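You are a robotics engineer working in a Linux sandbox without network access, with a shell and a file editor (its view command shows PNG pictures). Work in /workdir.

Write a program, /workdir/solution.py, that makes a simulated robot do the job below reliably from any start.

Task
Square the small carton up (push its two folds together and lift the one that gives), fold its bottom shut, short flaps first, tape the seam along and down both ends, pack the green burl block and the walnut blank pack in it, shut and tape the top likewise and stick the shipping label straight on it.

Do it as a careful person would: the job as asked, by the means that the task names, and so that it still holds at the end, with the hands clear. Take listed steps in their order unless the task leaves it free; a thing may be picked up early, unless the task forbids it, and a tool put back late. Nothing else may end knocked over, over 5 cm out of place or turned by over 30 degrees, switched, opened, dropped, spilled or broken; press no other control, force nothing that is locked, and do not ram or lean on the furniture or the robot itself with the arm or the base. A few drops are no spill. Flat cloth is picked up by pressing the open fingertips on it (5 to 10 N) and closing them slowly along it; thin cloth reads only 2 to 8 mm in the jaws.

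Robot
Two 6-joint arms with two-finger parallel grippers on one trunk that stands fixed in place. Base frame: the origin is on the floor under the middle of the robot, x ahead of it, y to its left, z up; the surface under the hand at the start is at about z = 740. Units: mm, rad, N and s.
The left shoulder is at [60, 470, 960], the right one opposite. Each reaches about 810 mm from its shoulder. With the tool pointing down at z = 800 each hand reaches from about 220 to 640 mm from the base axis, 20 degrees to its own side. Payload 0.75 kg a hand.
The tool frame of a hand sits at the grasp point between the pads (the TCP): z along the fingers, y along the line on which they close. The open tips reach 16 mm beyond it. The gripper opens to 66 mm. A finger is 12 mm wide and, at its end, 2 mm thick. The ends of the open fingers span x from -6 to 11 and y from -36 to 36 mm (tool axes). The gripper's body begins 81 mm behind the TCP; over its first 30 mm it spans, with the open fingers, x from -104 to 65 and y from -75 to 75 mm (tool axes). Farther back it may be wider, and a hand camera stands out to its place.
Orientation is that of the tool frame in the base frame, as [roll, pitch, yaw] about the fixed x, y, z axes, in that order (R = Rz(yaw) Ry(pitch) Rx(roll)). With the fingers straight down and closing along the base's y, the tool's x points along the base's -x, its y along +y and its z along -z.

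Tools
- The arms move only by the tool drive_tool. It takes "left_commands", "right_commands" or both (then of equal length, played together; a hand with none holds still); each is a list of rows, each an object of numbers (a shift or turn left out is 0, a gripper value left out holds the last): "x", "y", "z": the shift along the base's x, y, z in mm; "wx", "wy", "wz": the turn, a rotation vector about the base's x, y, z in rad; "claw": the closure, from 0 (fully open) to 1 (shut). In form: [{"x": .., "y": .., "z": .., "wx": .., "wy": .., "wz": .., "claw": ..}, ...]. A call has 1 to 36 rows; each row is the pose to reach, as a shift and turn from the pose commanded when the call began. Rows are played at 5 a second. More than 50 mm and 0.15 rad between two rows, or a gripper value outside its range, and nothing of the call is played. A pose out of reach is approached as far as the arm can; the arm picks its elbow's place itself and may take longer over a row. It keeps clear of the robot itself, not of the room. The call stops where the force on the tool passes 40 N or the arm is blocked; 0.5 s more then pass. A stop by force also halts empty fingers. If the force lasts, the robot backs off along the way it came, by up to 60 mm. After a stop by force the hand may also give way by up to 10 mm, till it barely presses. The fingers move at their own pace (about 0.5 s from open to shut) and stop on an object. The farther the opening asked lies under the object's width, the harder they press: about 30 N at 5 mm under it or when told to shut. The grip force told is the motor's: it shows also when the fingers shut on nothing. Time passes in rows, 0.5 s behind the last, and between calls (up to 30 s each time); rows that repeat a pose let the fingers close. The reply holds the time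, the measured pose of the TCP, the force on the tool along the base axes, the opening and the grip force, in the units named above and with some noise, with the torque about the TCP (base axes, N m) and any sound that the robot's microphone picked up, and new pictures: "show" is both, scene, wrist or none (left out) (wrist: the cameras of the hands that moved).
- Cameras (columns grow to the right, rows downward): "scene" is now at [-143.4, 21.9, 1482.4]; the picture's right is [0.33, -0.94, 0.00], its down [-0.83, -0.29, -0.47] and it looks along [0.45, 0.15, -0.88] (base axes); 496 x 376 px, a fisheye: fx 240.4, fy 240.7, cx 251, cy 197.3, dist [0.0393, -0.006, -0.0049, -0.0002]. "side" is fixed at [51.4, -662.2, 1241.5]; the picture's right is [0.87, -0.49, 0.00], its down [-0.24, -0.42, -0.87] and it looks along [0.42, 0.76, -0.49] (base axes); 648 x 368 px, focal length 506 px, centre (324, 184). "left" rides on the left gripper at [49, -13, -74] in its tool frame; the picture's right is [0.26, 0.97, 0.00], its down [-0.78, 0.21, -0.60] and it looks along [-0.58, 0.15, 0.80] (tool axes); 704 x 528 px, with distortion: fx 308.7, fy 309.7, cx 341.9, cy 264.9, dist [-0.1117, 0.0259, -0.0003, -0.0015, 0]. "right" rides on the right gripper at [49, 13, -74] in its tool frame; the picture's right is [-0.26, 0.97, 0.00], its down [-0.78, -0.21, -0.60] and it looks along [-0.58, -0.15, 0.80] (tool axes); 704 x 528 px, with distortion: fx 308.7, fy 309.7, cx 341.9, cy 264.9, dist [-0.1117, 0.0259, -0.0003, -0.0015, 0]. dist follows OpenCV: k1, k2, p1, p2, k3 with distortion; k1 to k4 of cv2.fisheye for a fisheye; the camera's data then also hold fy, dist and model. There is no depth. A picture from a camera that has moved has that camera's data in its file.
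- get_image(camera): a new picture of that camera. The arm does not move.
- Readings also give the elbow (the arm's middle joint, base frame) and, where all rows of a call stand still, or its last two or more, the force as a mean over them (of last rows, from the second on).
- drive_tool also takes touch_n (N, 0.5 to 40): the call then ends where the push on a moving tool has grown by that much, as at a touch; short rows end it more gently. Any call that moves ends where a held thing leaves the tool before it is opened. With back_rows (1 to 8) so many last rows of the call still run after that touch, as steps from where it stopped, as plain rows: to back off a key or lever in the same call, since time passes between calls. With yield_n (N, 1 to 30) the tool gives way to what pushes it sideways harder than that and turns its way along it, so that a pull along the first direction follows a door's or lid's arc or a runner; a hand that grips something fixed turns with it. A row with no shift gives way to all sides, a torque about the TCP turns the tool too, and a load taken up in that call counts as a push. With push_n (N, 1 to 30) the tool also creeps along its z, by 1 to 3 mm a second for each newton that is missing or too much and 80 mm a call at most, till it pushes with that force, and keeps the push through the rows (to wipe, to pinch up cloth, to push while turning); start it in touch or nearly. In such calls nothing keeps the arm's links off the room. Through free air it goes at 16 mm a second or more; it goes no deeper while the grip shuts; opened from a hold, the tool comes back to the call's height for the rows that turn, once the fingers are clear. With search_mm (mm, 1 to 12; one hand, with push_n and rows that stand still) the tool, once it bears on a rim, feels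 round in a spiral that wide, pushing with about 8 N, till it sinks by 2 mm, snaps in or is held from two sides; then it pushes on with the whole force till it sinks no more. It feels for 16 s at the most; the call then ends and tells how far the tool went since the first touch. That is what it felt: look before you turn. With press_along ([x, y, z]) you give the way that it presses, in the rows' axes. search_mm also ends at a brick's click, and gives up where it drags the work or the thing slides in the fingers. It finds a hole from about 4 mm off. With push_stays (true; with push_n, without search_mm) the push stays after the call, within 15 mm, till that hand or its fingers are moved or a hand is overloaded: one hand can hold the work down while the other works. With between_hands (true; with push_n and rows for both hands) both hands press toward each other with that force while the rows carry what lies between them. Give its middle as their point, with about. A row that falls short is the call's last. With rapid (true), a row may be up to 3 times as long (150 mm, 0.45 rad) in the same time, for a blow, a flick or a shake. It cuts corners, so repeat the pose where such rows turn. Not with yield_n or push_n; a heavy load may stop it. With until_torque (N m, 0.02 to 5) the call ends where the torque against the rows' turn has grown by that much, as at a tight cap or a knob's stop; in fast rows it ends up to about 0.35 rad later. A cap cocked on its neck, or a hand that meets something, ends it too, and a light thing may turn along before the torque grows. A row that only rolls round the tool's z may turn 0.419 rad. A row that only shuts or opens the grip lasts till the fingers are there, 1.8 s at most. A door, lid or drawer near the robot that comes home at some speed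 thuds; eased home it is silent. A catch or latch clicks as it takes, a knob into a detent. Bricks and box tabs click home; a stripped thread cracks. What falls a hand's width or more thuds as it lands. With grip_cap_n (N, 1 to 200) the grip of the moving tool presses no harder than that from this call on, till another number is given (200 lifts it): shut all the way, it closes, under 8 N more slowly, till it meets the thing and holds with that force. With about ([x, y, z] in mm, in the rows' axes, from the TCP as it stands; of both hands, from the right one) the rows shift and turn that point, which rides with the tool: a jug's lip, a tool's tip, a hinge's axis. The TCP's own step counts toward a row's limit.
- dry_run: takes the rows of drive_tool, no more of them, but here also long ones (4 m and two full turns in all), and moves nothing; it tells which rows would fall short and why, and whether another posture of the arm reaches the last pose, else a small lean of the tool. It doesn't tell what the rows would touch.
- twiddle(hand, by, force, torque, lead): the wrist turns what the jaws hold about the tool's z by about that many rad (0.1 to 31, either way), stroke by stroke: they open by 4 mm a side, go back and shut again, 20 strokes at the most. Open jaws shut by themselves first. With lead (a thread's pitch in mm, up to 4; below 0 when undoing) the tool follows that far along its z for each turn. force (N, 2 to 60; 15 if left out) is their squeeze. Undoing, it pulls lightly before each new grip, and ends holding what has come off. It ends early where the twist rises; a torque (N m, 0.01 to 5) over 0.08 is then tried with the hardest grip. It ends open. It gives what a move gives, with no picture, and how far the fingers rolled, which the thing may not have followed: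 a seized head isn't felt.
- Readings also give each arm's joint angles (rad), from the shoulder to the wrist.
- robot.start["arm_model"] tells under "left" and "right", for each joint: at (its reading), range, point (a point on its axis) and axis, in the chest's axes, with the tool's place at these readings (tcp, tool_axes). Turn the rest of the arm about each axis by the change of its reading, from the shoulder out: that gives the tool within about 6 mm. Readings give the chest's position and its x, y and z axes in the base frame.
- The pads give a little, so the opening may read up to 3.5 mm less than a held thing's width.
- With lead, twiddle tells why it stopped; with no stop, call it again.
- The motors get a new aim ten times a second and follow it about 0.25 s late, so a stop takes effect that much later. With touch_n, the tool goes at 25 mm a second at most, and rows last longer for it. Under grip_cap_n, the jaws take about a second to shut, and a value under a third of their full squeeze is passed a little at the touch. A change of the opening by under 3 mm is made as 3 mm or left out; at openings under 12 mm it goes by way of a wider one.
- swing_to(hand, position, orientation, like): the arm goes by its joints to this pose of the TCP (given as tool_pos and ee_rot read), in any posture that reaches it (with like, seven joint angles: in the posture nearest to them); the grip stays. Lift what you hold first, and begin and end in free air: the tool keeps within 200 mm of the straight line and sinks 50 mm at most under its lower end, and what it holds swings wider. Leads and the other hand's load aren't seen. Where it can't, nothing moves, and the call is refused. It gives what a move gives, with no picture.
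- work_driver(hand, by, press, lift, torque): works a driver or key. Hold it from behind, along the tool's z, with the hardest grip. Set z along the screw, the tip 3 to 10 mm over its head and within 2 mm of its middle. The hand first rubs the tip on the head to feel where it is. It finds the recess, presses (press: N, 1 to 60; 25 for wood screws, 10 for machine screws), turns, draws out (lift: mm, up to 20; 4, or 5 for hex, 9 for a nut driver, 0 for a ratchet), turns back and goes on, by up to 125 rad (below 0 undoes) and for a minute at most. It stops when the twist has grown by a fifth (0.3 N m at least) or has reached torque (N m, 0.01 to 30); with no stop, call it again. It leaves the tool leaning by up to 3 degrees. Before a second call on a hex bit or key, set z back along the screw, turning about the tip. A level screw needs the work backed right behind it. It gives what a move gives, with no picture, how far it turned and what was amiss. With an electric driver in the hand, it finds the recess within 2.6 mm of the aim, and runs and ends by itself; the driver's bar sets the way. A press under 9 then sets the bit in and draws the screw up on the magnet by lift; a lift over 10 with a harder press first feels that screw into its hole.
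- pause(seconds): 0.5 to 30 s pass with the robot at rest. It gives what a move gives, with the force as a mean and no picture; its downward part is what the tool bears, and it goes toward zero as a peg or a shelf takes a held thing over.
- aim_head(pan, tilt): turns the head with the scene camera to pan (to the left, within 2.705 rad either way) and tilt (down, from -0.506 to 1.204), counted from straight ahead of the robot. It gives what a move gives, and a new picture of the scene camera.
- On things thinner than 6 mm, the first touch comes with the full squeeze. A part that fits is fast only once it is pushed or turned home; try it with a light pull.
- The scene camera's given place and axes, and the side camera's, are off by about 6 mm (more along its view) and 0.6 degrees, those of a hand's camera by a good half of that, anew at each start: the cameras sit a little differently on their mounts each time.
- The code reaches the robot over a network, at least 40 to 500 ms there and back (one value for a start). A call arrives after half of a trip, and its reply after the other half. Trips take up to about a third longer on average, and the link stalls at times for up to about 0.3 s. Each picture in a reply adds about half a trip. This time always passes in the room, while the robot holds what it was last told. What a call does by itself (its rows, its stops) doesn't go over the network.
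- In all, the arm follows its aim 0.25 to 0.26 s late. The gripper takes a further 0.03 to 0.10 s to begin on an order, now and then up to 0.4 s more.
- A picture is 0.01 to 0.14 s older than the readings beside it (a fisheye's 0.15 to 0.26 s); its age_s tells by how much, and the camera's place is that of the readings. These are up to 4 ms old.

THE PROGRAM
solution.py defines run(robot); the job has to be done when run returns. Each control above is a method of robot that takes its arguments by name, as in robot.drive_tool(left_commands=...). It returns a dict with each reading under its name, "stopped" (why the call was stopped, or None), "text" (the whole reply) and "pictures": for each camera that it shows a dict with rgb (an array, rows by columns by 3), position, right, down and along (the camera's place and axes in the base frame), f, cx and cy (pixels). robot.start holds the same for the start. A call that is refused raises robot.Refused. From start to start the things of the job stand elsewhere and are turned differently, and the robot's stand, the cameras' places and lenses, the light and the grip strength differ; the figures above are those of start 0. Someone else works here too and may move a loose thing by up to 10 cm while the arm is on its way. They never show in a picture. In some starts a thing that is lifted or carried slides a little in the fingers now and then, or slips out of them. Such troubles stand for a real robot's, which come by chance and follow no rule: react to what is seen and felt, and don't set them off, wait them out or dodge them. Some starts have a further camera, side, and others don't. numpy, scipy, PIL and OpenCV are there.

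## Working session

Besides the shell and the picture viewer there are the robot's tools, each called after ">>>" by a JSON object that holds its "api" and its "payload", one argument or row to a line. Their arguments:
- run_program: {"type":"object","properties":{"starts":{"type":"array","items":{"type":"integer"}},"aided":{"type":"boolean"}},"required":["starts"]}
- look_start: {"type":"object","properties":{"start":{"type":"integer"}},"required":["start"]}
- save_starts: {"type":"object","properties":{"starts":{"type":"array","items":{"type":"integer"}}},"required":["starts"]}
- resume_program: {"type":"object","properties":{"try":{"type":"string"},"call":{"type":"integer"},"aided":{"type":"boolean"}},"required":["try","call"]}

Start 0 reads:
time_s: 0.0
left_tool_pos: [359.0, 214.5, 1045.1]
left_ee_rot: [3.126, -0.016, 3.138]
left_contact_force: [-0.1, 0.0, 0.1]
left_moment: [0.0, -0.02, 0.01]
left_finger_gap: 66.0
left_grasp_force: 0.0
left_joint angles: [0.709, 0.131, 0.0, 1.456, 0.0, 1.578, 0.703]
left_elbow: [134.1, 405.8, 1250.1]
right_tool_pos: [343.3, -77.7, 1025.1]
right_ee_rot: [-3.123, -0.015, -3.133]
right_contact_force: [0.3, 0.1, -0.8]
right_moment: [0.0, -0.01, 0.01]
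right_finger_gap: 66.0
right_grasp_force: 0.0
right_joint angles: [0.946, 0.473, 0.0, 1.014, 0.002, 1.679, 0.935]
right_elbow: [170.9, -315.8, 1200.1]
chest position: [0.1, -0.0, 960.1]
chest axes: [[1.0, 0.0004, 0.0], [-0.0004, 1.0, 0.0], [0.0, 0.0, 1.0]]
head pan, tilt: [0.333, 1.079]
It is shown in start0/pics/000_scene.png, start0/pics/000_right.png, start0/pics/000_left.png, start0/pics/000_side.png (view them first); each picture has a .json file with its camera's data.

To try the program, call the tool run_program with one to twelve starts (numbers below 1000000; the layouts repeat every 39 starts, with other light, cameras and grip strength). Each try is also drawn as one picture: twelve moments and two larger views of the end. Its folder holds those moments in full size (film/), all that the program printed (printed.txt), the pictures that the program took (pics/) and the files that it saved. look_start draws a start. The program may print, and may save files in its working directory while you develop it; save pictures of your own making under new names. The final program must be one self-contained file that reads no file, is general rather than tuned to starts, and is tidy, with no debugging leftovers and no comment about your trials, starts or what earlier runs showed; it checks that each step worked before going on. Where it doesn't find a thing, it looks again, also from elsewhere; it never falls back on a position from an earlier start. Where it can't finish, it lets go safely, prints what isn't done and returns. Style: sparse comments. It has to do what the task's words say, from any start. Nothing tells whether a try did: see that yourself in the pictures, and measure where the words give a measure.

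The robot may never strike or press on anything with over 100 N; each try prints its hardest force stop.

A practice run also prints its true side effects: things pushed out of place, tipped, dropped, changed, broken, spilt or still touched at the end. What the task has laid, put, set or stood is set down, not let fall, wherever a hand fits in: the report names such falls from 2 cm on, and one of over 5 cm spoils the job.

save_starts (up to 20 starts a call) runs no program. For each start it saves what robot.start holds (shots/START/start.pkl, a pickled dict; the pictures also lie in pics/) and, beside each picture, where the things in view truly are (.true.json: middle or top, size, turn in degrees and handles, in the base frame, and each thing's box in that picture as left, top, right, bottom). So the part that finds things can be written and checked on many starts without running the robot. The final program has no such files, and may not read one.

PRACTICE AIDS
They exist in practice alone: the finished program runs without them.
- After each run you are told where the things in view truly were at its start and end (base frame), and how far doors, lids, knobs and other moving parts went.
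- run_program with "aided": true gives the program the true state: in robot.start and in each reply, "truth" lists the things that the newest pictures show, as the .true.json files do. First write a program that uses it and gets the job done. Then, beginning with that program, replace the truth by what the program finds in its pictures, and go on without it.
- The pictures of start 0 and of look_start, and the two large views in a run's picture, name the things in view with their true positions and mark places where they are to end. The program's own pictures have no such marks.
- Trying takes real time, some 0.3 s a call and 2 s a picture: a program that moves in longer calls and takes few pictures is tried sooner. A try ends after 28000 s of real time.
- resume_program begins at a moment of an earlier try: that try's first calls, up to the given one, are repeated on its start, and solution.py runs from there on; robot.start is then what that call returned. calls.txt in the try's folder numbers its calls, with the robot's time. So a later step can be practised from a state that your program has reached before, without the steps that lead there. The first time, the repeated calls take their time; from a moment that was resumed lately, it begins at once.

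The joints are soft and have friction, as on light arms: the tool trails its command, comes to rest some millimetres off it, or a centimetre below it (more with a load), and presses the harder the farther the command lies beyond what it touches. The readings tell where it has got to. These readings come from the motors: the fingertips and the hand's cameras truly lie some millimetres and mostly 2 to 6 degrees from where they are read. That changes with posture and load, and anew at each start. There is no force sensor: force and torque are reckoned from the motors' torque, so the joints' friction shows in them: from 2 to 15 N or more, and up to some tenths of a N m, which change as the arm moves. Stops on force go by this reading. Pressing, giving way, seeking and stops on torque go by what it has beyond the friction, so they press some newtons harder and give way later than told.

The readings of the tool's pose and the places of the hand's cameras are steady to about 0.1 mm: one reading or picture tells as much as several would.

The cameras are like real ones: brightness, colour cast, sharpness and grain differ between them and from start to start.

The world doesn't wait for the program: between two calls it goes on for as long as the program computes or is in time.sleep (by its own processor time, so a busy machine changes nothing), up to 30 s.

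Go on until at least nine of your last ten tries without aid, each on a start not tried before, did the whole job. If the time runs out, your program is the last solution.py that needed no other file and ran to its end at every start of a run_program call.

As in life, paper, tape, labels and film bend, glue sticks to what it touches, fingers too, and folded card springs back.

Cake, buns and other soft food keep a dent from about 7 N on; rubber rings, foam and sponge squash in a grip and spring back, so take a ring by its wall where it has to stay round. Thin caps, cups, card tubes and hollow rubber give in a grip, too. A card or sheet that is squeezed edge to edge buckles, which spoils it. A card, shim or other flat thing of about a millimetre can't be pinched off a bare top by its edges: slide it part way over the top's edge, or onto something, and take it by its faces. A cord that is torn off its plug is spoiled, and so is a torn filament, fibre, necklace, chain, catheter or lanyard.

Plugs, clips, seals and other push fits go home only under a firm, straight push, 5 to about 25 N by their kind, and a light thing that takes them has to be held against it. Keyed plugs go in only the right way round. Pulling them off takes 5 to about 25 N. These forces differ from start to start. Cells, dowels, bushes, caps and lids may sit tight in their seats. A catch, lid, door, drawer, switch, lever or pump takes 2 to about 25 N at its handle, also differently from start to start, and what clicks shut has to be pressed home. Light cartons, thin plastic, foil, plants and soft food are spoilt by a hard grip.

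```bash
cd /workdir; ls -laR . | head -100; nproc; free -g; python3 -c "import sys; print(sys.version)"; pip list 2>/dev/null | head -50
```

```text
.:
total 16
drwxr-xr-x  4 agent agent 4096 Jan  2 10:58 .
drwxr-xr-x 22 root  root  4096 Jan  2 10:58 ..
drwxr-xr-x  2 agent agent 4096 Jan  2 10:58 pics
drwxr-xr-x  3 agent agent 4096 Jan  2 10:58 start0

./pics:
total 8
drwxr-xr-x 2 agent agent 4096 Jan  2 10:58 .
drwxr-xr-x 4 agent agent 4096 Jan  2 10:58 ..

./start0:
total 12
drwxr-xr-x 3 agent agent 4096 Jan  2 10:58 .
drwxr-xr-x 4 agent agent 4096 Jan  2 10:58 ..
drwxr-xr-x 2 agent agent 4096 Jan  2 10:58 pics

./start0/pics:
total 1780
drwxr-xr-x 2 agent agent   4096 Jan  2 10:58 .
drwxr-xr-x 3 agent agent   4096 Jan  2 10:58 ..
-rw-r--r-- 1 agent agent    275 Jan  1  1970 000_left.json
-rw-r--r-- 1 agent agent 541964 Jan  1  1970 000_left.png
-rw-r--r-- 1 agent agent    278 Jan  1  1970 000_right.json
-rw-r--r-- 1 agent agent 554905 Jan  1  1970 000_right.png
-rw-r--r-- 1 agent agent    272 Jan  1  1970 000_scene.json
-rw-r--r-- 1 agent agent 288529 Jan  1  1970 000_scene.png
-rw-r--r-- 1 agent agent    195 Jan  1  1970 000_side.json
-rw-r--r-- 1 agent agent 403574 Jan  1  1970 000_side.png
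2
               total        used        free      shared  buff/cache   available
Mem:               3           0           3           0           0           3
Swap:              0           0           0
3.13.15 (main, Aug  5 2026, 12:25:43) [GCC 15.3.0]
```

View /workdir/start0/pics/000_scene.png

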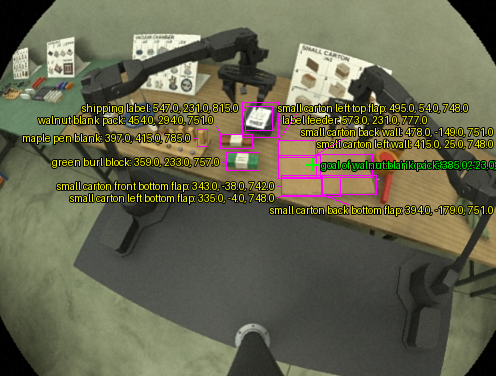

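View /workdir/start0/pics/000_right.png

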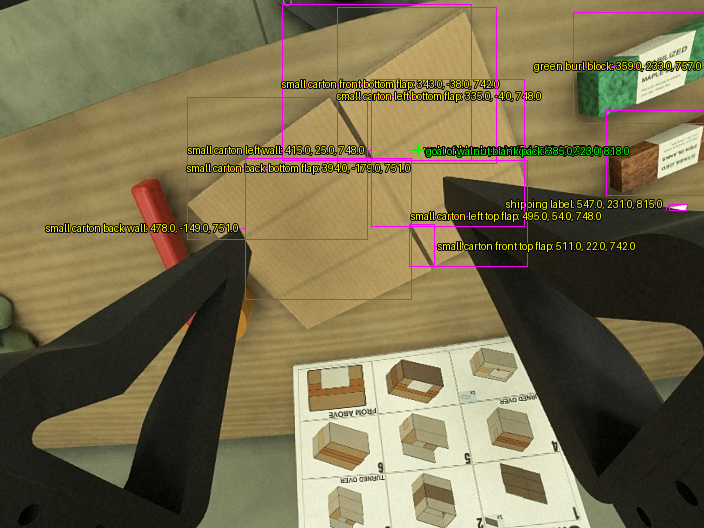

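View /workdir/start0/pics/000_left.png

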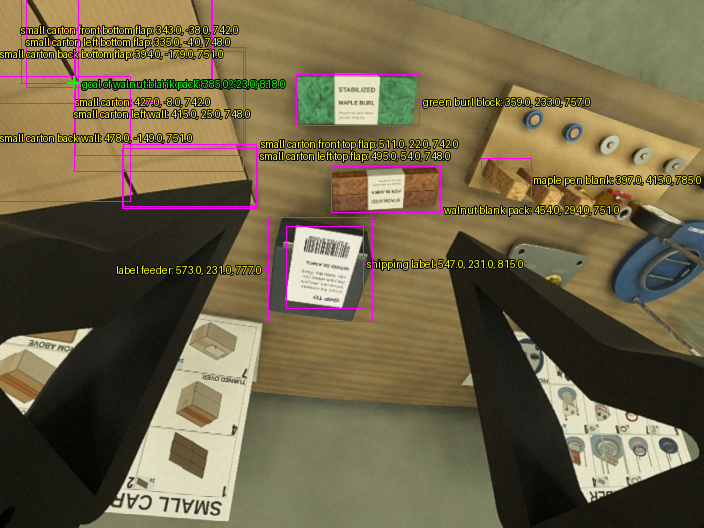

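View /workdir/start0/pics/000_side.png

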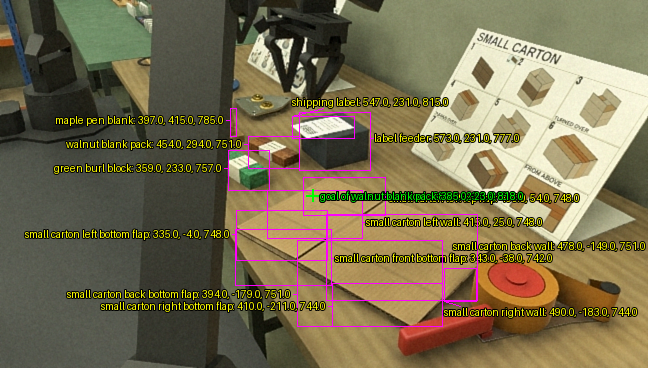

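>>> {"api": "save_starts", "payload": {
  "starts": [0,1,2,3,4,5,6,7,8,9,10,11,12,13,14,15,16,17,18,19]
}}

```text
shots/0: start.pkl, pics/000_scene.true.json, pics/000_right.true.json, pics/000_left.true.json, pics/000_side.true.json
shots/1: start.pkl, pics/000_scene.true.json, pics/000_right.true.json, pics/000_left.true.json, pics/000_side.true.json
shots/2: start.pkl, pics/000_scene.true.json, pics/000_right.true.json, pics/000_left.true.json, pics/000_side.true.json
shots/3: start.pkl, pics/000_scene.true.json, pics/000_right.true.json, pics/000_left.true.json, pics/000_side.true.json
shots/4: start.pkl, pics/000_scene.true.json, pics/000_right.true.json, pics/000_left.true.json, pics/000_side.true.json
shots/5: start.pkl, pics/000_scene.true.json, pics/000_right.true.json, pics/000_left.true.json, pics/000_side.true.json
shots/6: start.pkl, pics/000_scene.true.json, pics/000_right.true.json, pics/000_left.true.json, pics/000_side.true.json
shots/7: start.pkl, pics/000_scene.true.json, pics/000_right.true.json, pics/000_left.true.json, pics/000_side.true.json
shots/8: start.pkl, pics/000_scene.true.json, pics/000_right.true.json, pics/000_left.true.json, pics/000_side.true.json
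shots/9: start.pkl, pics/000_scene.true.json, pics/000_right.true.json, pics/000_left.true.json, pics/000_side.true.json
shots/10: start.pkl, pics/000_scene.true.json, pics/000_right.true.json, pics/000_left.true.json, pics/000_side.true.json
shots/11: start.pkl, pics/000_scene.true.json, pics/000_right.true.json, pics/000_left.true.json, pics/000_side.true.json
shots/12: start.pkl, pics/000_scene.true.json, pics/000_right.true.json, pics/000_left.true.json, pics/000_side.true.json
shots/13: start.pkl, pics/000_scene.true.json, pics/000_right.true.json, pics/000_left.true.json, pics/000_side.true.json
shots/14: start.pkl, pics/000_scene.true.json, pics/000_right.true.json, pics/000_left.true.json, pics/000_side.true.json
shots/15: start.pkl, pics/000_scene.true.json, pics/000_right.true.json, pics/000_left.true.json, pics/000_side.true.json
shots/16: start.pkl, pics/000_scene.true.json, pics/000_right.true.json, pics/000_left.true.json, pics/000_side.true.json
shots/17: start.pkl, pics/000_scene.true.json, pics/000_right.true.json, pics/000_left.true.json, pics/000_side.true.json
shots/18: start.pkl, pics/000_scene.true.json, pics/000_right.true.json, pics/000_left.true.json, pics/000_side.true.json
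shots/19: start.pkl, pics/000_scene.true.json, pics/000_right.true.json, pics/000_left.true.json, pics/000_side.true.json
```

```bash
cd /workdir; cat start0/pics/*.json; python3 -c "
import numpy, scipy, PIL, cv2
print(numpy.__version__, scipy.__version__, PIL.__version__, cv2.__version__)
import importlib
for m in ['matplotlib','mujoco','sklearn','skimage','torch','numba']:
    try:
        importlib.import_module(m); print(m,'ok')
    except Exception as e: print(m,'no')
"; which gcc g++ ffmpeg
```

```text
{"position": [310.4, 199.5, 1119.7], "right": [-0.2501, 0.968, 0.0178], "down": [0.7862, 0.1924, 0.5873], "along": [0.5652, 0.1609, -0.8092], "f": 308.7, "cx": 341.9, "cy": 264.9, "fy": 309.7, "dist": [-0.1117, 0.0259, -0.0003, -0.0015, 0], "model": "radial", "age_s": 0.042}{"position": [295.6, -64.9, 1098.9], "right": [0.2496, 0.9681, -0.0232], "down": [0.7853, -0.1885, 0.5897], "along": [0.5665, -0.1653, -0.8073], "f": 308.7, "cx": 341.9, "cy": 264.9, "fy": 309.7, "dist": [-0.1117, 0.0259, -0.0003, -0.0015, 0], "model": "radial", "age_s": 0.018}{"position": [-143.4, 21.9, 1482.4], "right": [0.3271, -0.945, 0.0], "down": [-0.8329, -0.2883, -0.4724], "along": [0.4464, 0.1545, -0.8814], "f": 240.4, "cx": 251.0, "cy": 197.3, "fy": 240.7, "dist": [0.0393, -0.006, -0.0049, -0.0002], "model": "fisheye", "age_s": 0.209}{"position": [51.4, -662.2, 1241.5], "right": [0.8741, -0.4857, 0.0], "down": [-0.2361, -0.4248, -0.8739], "along": [0.4245, 0.7639, -0.486], "f": 505.5, "cx": 324.0, "cy": 184.0, "age_s": 0.033}2.3.5 1.16.1 12.3.0 4.12.0
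matplotlib no
mujoco ok
sklearn no
skimage no
torch no
numba nowhich: no gcc in (/usr/local/sbin:/usr/local/bin:/usr/sbin:/usr/bin:/sbin:/bin)
which: no g++ in (/usr/local/sbin:/usr/local/bin:/usr/sbin:/usr/bin:/sbin:/bin)
which: no ffmpeg in (/usr/local/sbin:/usr/local/bin:/usr/sbin:/usr/bin:/sbin:/bin)
```

```bash
cd /workdir; ls -R shots/0; cat shots/0/pics/000_scene.true.json; echo; cat shots/0/pics/000_right.true.json; echo; python3 -c "
import pickle
d=pickle.load(open('shots/0/start.pkl','rb'))
for k,v in d.items():
    if k=='pictures':
        for c,p in v.items(): print(c,{a:(b.shape if a=='rgb' else b) for a,b in p.items()})
    else: print(k,v)
"
```

```text
shots/0:
pics
start.pkl

shots/0/pics:
000_left.json
000_left.png
000_left.true.json
000_right.json
000_right.png
000_right.true.json
000_scene.json
000_scene.png
000_scene.true.json
000_side.json
000_side.png
000_side.true.json
{"time_s": 0.0, "things": [{"name": "small carton", "centre": [427.0, -8.0, 742.0], "size": [220.0, 101.0, 4.0], "yaw": -70.0, "tilt": 0, "foot_top_z": [740.0, 743.0]}, {"name": "green burl block", "centre": [359.0, 233.0, 757.0], "size": [120.0, 45.0, 34.0], "yaw": 102.0, "tilt": 0, "foot_top_z": [740.0, 774.0], "box": [226, 152, 259, 170]}, {"name": "small carton inside", "top": [385.0, -23.0, 818.0], "size": [208.0, 138.0], "yaw": -70.0}, {"name": "walnut blank pack", "centre": [454.0, 294.0, 751.0], "size": [130.0, 44.0, 22.0], "yaw": -75.0, "tilt": 0, "foot_top_z": [740.0, 762.0], "box": [220, 134, 252, 148]}, {"name": "shipping label", "centre": [547.0, 231.0, 815.0], "size": [76.0, 114.0, 0.0], "yaw": -90.0, "tilt": 0, "foot_top_z": [814.0, 816.0], "box": [245, 106, 272, 130]}, {"name": "small carton front bottom flap", "centre": [343.0, -38.0, 742.0], "handles": [[303.0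, -15.0, 742.0]], "moves": "turns", "axis": [-0.34, 0.94, 0.0], "pivot": [379.0, -25.0, 742.0], "now": 0.0, "shut_open": [90.0, 0.0], "box": [281, 177, 340, 196]}, {"name": "small carton left bottom flap", "centre": [335.0, -4.0, 748.0], "handles": [[315.0, -37.0, 749.0]], "moves": "turns", "axis": [0.34, -0.94, 0.03], "pivot": [371.0, 9.0, 748.0], "now": 0.0, "shut_open": [90.0, 0.0], "box": [281, 175, 322, 195]}, {"name": "small carton back bottom flap", "centre": [394.0, -179.0, 751.0], "handles": [[378.0, -223.0, 751.0]], "moves": "turns", "axis": [0.34, -0.94, 0.0], "pivot": [430.0, -166.0, 751.0], "now": 0.0, "shut_open": [90.0, 0.0], "box": [321, 175, 376, 194]}, {"name": "small carton left wall", "centre": [415.0, 25.0, 748.0], "moves": "turns", "axis": [-0.94, -0.34, 0.0], "pivot": [441.0, -46.0, 749.0], "now": 2.0, "shut_open": [90.0, 0.0], "box": [278, 155, 320, 178]}, {"name": "small carton back wall", "centre": [478.0, -149.0, 751.0], "moves": "turns", "axis": [-0.94, -0.34, 0.0], "pivot": [515.0, -253.0, 749.0], "now": 178.0, "shut_open": [90.0, 0.0], "box": [316, 154, 372, 177]}, {"name": "small carton right bottom flap", "centre": [410.0, -211.0, 744.0], "handles": [[374.0, -199.0, 744.0]], "moves": "turns", "axis": [-0.34, 0.94, -0.03], "pivot": [446.0, -198.0, 744.0], "now": -0.0, "shut_open": [90.0, 0.0]}, {"name": "maple pen blank", "centre": [397.0, 415.0, 785.0], "size": [20.0, 20.0, 80.0], "yaw": -90.0, "tilt": 0, "foot_top_z": [745.0, 825.0], "box": [197, 129, 207, 146]}, {"name": "small carton right wall", "centre": [490.0, -183.0, 744.0], "moves": "turns", "axis": [-0.94, -0.34, 0.0], "pivot": [464.0, -112.0, 743.0], "now": 2.0, "shut_open": [90.0, 0.0]}, {"name": "label feeder", "centre": [573.0, 231.0, 777.0], "size": [120.0, 118.0, 75.0], "yaw":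 -90.0, "tilt": 0, "foot_top_z": [740.0, 815.0], "box": [242, 102, 278, 137]}, {"name": "small carton left top flap", "centre": [495.0, 54.0, 748.0], "handles": [[523.0, 64.0, 748.0]], "moves": "turns", "axis": [-0.34, 0.94, -0.03], "pivot": [459.0, 41.0, 748.0], "now": 0.0, "shut_open": [90.0, 0.0], "box": [278, 140, 315, 157]}, {"name": "small carton front top flap", "centre": [511.0, 22.0, 742.0], "handles": [[539.0, 32.0, 742.0]], "moves": "turns", "axis": [0.34, -0.94, 0.0], "pivot": [475.0, 9.0, 742.0], "now": 0.0, "shut_open": [90.0, 0.0]}]}
{"time_s": 0.0, "things": [{"name": "small carton", "centre": [427.0, -8.0, 742.0], "size": [220.0, 101.0, 4.0], "yaw": -70.0, "tilt": 0, "foot_top_z": [740.0, 743.0]}, {"name": "green burl block", "centre": [359.0, 233.0, 757.0], "size": [120.0, 45.0, 34.0], "yaw": 102.0, "tilt": 0, "foot_top_z": [740.0, 774.0], "box": [573, 12, 709, 123]}, {"name": "small carton inside", "top": [385.0, -23.0, 818.0], "size": [208.0, 138.0], "yaw": -70.0}, {"name": "walnut blank pack", "centre": [454.0, 294.0, 751.0], "size": [130.0, 44.0, 22.0], "yaw": -75.0, "tilt": 0, "foot_top_z": [740.0, 762.0], "box": [606, 110, 707, 195]}, {"name": "shipping label", "centre": [547.0, 231.0, 815.0], "size": [76.0, 114.0, 0.0], "yaw": -90.0, "tilt": 0, "foot_top_z": [814.0, 816.0], "box": [669, 204, 687, 210]}, {"name": "small carton front bottom flap", "centre": [343.0, -38.0, 742.0], "handles": [[303.0, -15.0, 742.0]], "moves": "turns", "axis": [-0.34, 0.94, 0.0], "pivot": [379.0, -25.0, 742.0], "now": 0.0, "shut_open": [90.0, 0.0], "box": [282, 4, 471, 160]}, {"name": "small carton left bottom flap", "centre": [335.0, -4.0, 748.0], "handles": [[315.0, -37.0, 749.0]], "moves": "turns", "axis": [0.34, -0.94, 0.03], "pivot": [371.0, 9.0, 748.0], "now": 0.0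, "shut_open": [90.0, 0.0], "box": [337, 7, 496, 163]}, {"name": "small carton back bottom flap", "centre": [394.0, -179.0, 751.0], "handles": [[378.0, -223.0, 751.0]], "moves": "turns", "axis": [0.34, -0.94, 0.0], "pivot": [430.0, -166.0, 751.0], "now": 0.0, "shut_open": [90.0, 0.0], "box": [187, 97, 367, 239]}, {"name": "small carton left wall", "centre": [415.0, 25.0, 748.0], "moves": "turns", "axis": [-0.94, -0.34, 0.0], "pivot": [441.0, -46.0, 749.0], "now": 2.0, "shut_open": [90.0, 0.0], "box": [371, 79, 524, 226]}, {"name": "small carton back wall", "centre": [478.0, -149.0, 751.0], "moves": "turns", "axis": [-0.94, -0.34, 0.0], "pivot": [515.0, -253.0, 749.0], "now": 178.0, "shut_open": [90.0, 0.0], "box": [245, 158, 411, 299]}, {"name": "small carton right bottom flap", "centre": [410.0, -211.0, 744.0], "handles": [[374.0, -199.0, 744.0]], "moves": "turns", "axis": [-0.34, 0.94, -0.03], "pivot": [446.0, -198.0, 744.0], "now": -0.0, "shut_open": [90.0, 0.0]}, {"name": "maple pen blank", "centre": [397.0, 415.0, 785.0], "size": [20.0, 20.0, 80.0], "yaw": -90.0, "tilt": 0, "foot_top_z": [745.0, 825.0]}, {"name": "small carton right wall", "centre": [490.0, -183.0, 744.0], "moves": "turns", "axis": [-0.94, -0.34, 0.0], "pivot": [464.0, -112.0, 743.0], "now": 2.0, "shut_open": [90.0, 0.0]}, {"name": "label feeder", "centre": [573.0, 231.0, 777.0], "size": [120.0, 118.0, 75.0], "yaw": -90.0, "tilt": 0, "foot_top_z": [740.0, 815.0]}, {"name": "small carton left top flap", "centre": [495.0, 54.0, 748.0], "handles": [[523.0, 64.0, 748.0]], "moves": "turns", "axis": [-0.34, 0.94, -0.03], "pivot": [459.0, 41.0, 748.0], "now": 0.0, "shut_open": [90.0, 0.0], "box": [411, 160, 527, 266]}, {"name": "small carton front top flap", "centre": [511.0, 22.0, 742.0], "handles": [[539.0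, 32.0, 742.0]], "moves": "turns", "axis": [0.34, -0.94, 0.0], "pivot": [475.0, 9.0, 742.0], "now": 0.0, "shut_open": [90.0, 0.0], "box": [409, 224, 434, 266]}]}
stopped None
text time_s: 0.0
left_tool_pos: [359.0, 214.5, 1045.1]
left_ee_rot: [3.126, -0.016, 3.138]
left_contact_force: [-0.1, 0.0, 0.1]
left_moment: [0.0, -0.02, 0.01]
left_finger_gap: 66.0
left_grasp_force: 0.0
left_joint angles: [0.709, 0.131, 0.0, 1.456, 0.0, 1.578, 0.703]
left_elbow: [134.1, 405.8, 1250.1]
right_tool_pos: [343.3, -77.7, 1025.1]
right_ee_rot: [-3.123, -0.015, -3.133]
right_contact_force: [0.3, 0.1, -0.8]
right_moment: [0.0, -0.01, 0.01]
right_finger_gap: 66.0
right_grasp_force: 0.0
right_joint angles: [0.946, 0.473, 0.0, 1.014, 0.002, 1.679, 0.935]
right_elbow: [170.9, -315.8, 1200.1]
chest position: [0.1, -0.0, 960.1]
chest axes: [[1.0, 0.0004, 0.0], [-0.0004, 1.0, 0.0], [0.0, 0.0, 1.0]]
head pan, tilt: [0.333, 1.079]
time_s 0.0
left_tool_pos [359.0, 214.5, 1045.1]
left_ee_rot [3.126, -0.016, 3.138]
left_contact_force [-0.1, 0.0, 0.1]
left_moment [0.0, -0.02, 0.01]
left_finger_gap 66.0
left_grasp_force 0.0
left_joint angles [0.709, 0.131, 0.0, 1.456, 0.0, 1.578, 0.703]
left_elbow [134.1, 405.8, 1250.1]
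right_tool_pos [343.3, -77.7, 1025.1]
right_ee_rot [-3.123, -0.015, -3.133]
right_contact_force [0.3, 0.1, -0.8]
right_moment [0.0, -0.01, 0.01]
right_finger_gap 66.0
right_grasp_force 0.0
right_joint angles [0.946, 0.473, 0.0, 1.014, 0.002, 1.679, 0.935]
right_elbow [170.9, -315.8, 1200.1]
chest position [0.1, -0.0, 960.1]
chest axes [[1.0, 0.0004, 0.0], [-0.0004, 1.0, 0.0], [0.0, 0.0, 1.0]]
head pan, tilt [0.333, 1.079]
scene {'position': array([-143.4,   21.9, 1482.4]), 'right': array([ 0.3271, -0.945 ,  0.    ]), 'down': array([-0.8329, -0.2883, -0.4724]), 'along': array([ 0.4464,  0.1545, -0.8814]), 'f': 240.4, 'cx': 251.0, 'cy': 197.3, 'fy': 240.7, 'dist': array([ 0.0393, -0.006 , -0.0049, -0.0002]), 'model': 'fisheye', 'age_s': 0.209, 'rgb': (376, 496, 3)}
right {'position': array([ 295.6,  -64.9, 1098.9]), 'right': array([ 0.2496,  0.9681, -0.0232]), 'down': array([ 0.7853, -0.1885,  0.5897]), 'along': array([ 0.5665, -0.1653, -0.8073]), 'f': 308.7, 'cx': 341.9, 'cy': 264.9, 'fy': 309.7, 'dist': array([-0.1117,  0.0259, -0.0003, -0.0015,  0.    ]), 'model': 'radial', 'age_s': 0.018, 'rgb': (528, 704, 3)}
left {'position': array([ 310.4,  199.5, 1119.7]), 'right': array([-0.2501,  0.968 ,  0.0178]), 'down': array([0.7862, 0.1924, 0.5873]), 'along': array([ 0.5652,  0.1609, -0.8092]), 'f': 308.7, 'cx': 341.9, 'cy': 264.9, 'fy': 309.7, 'dist': array([-0.1117,  0.0259, -0.0003, -0.0015,  0.    ]), 'model': 'radial', 'age_s': 0.042, 'rgb': (528, 704, 3)}
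side {'position': array([  51.4, -662.2, 1241.5]), 'right': array([ 0.8741, -0.4857,  0.    ]), 'down': array([-0.2361, -0.4248, -0.8739]), 'along': array([ 0.4245,  0.7639, -0.486 ]), 'f': 505.5, 'cx': 324.0, 'cy': 184.0, 'age_s': 0.033, 'rgb': (368, 648, 3)}
arm_model {'left': {'at': [0.70791, 0.13038, 0.0, 1.45648, -0.00017, 1.57743, 0.70319], 'range': [[-3.05433, 3.05433], [-1.81514, 1.22173], [0.0, 0.0], [0.03491, 3.10669], [-3.05433, 3.05433], [-1.8326, 2.19911], [-3.05433, 3.05433]], 'point': [[60.0, 470.0, -48.0], [60.0, 470.0, 0.0], [60.0, 470.0, 0.0], [134.5, 406.2, 289.7], [286.4, 276.2, 286.5], [362.4, 211.2, 284.9], [360.6, 212.8, 180.2]], 'axis': [[0.0, 0.0, -1.0], [0.6502, 0.7597, 0.0], [0.0, 0.0, 0.0], [0.6502, 0.7597, 0.0], [-0.7596, 0.6502, 0.0161], [0.6502, 0.7597, 0.0002], [0.0171, -0.0149, 0.9997]], 'slides': [False, False, False, False, False, False, False], 'tcp': [359.0, 214.2, 85.2], 'tool_axes': [[-0.9999, 0.0037, 0.0164], [0.004, 0.9999, 0.0149], [-0.0163, 0.0149, -0.9998]]}, 'right': {'at': [0.9451, 0.47333, 0.0, 1.01473, 0.00122, 1.67883, 0.93602], 'range': [[-3.05433, 3.05433], [-1.81514, 1.22173], [0.0, 0.0], [0.03491, 3.10669], [-3.05433, 3.05433], [-1.8326, 2.19911], [-3.05433, 3.05433]], 'point': [[60.0, -470.0, -48.1], [60.0, -470.0, 0.0], [60.0, -470.0, 0.0], [171.1, -316.2, 239.9], [287.9, -154.6, 256.4], [346.2, -73.8, 264.6], [344.6, -75.9, 159.9]], 'axis': [[0.0, 0.0, 1.0], [-0.8106, 0.5856, 0.0], [0.0, 0.0, 0.0], [-0.8106, 0.5856, 0.0], [0.5836, 0.8078, 0.0826], [-0.8106, 0.5856, 0.0011], [-0.0158, -0.02, -0.9997]], 'slides': [False, False, False, False, False, False, False], 'tcp': [343.1, -77.8, 65.0], 'tool_axes': [[-0.9999, -0.0083, 0.0152], [-0.0086, 0.9998, -0.0198], [-0.015, -0.02, -0.9997]]}}
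```

>>> {"api": "save_starts", "payload": {
  "starts": [20,21,22,23,24,25,26,27,28,29,30,31,32,33,34,35,36,37,38]
}}

```text
shots/20: start.pkl, pics/000_scene.true.json, pics/000_right.true.json, pics/000_left.true.json, pics/000_side.true.json
shots/21: start.pkl, pics/000_scene.true.json, pics/000_right.true.json, pics/000_left.true.json, pics/000_side.true.json
shots/22: start.pkl, pics/000_scene.true.json, pics/000_right.true.json, pics/000_left.true.json, pics/000_side.true.json
shots/23: start.pkl, pics/000_scene.true.json, pics/000_right.true.json, pics/000_left.true.json, pics/000_side.true.json
shots/24: start.pkl, pics/000_scene.true.json, pics/000_right.true.json, pics/000_left.true.json, pics/000_side.true.json
shots/25: start.pkl, pics/000_scene.true.json, pics/000_right.true.json, pics/000_left.true.json, pics/000_side.true.json
shots/26: start.pkl, pics/000_scene.true.json, pics/000_right.true.json, pics/000_left.true.json, pics/000_side.true.json
shots/27: start.pkl, pics/000_scene.true.json, pics/000_right.true.json, pics/000_left.true.json, pics/000_side.true.json
shots/28: start.pkl, pics/000_scene.true.json, pics/000_right.true.json, pics/000_left.true.json, pics/000_side.true.json
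shots/29: start.pkl, pics/000_scene.true.json, pics/000_right.true.json, pics/000_left.true.json, pics/000_side.true.json
shots/30: start.pkl, pics/000_scene.true.json, pics/000_right.true.json, pics/000_left.true.json, pics/000_side.true.json
shots/31: start.pkl, pics/000_scene.true.json, pics/000_right.true.json, pics/000_left.true.json, pics/000_side.true.json
shots/32: start.pkl, pics/000_scene.true.json, pics/000_right.true.json, pics/000_left.true.json, pics/000_side.true.json
shots/33: start.pkl, pics/000_scene.true.json, pics/000_right.true.json, pics/000_left.true.json, pics/000_side.true.json
shots/34: start.pkl, pics/000_scene.true.json, pics/000_right.true.json, pics/000_left.true.json, pics/000_side.true.json
shots/35: start.pkl, pics/000_scene.true.json, pics/000_right.true.json, pics/000_left.true.json, pics/000_side.true.json
shots/36: start.pkl, pics/000_scene.true.json, pics/000_right.true.json, pics/000_left.true.json, pics/000_side.true.json
shots/37: start.pkl, pics/000_scene.true.json, pics/000_right.true.json, pics/000_left.true.json, pics/000_side.true.json
shots/38: start.pkl, pics/000_scene.true.json, pics/000_right.true.json, pics/000_left.true.json, pics/000_side.true.json
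```

```bash
cd /workdir; mkdir -p v; python3 -c "
from PIL import Image
import glob,os
for c in ['scene','side','right','left']:
    ims=[]
    for s in range(39):
        f=f'shots/{s}/pics/000_{c}.png'
        ims.append(Image.open(f).convert('RGB') if os.path.exists(f) else None)
    print(c,[i.size if i else None for i in ims][:12])
    for part in range(0,39,12):
        sub=ims[part:part+12]
        W,H=(496,376)
        M=Image.new('RGB',(W*4,H*3))
        for i,im in enumerate(sub):
            if im: M.paste(im.resize((W,H)),((i%4)*W,(i//4)*H))
        M.save(f'v/m_{c}_{part}.png')
im=Image.open('shots/0/pics/000_side.png'); im.resize((648*3,368*3),Image.LANCZOS).save('v/a.png')
"
```

```text
scene [(496, 376), (496, 376), (496, 376), (496, 376), (496, 376), (496, 376), (496, 376), (496, 376), (496, 376), (496, 376), (496, 376), (496, 376)]
side [(648, 368), (648, 368), (648, 368), (648, 368), (648, 368), (648, 368), (648, 368), (648, 368), (648, 368), (648, 368), (648, 368), (648, 368)]
right [(704, 528), (704, 528), (704, 528), (704, 528), (704, 528), (704, 528), (704, 528), (704, 528), (704, 528), (704, 528), (704, 528), (704, 528)]
left [(704, 528), (704, 528), (704, 528), (704, 528), (704, 528), (704, 528), (704, 528), (704, 528), (704, 528), (704, 528), (704, 528), (704, 528)]
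```

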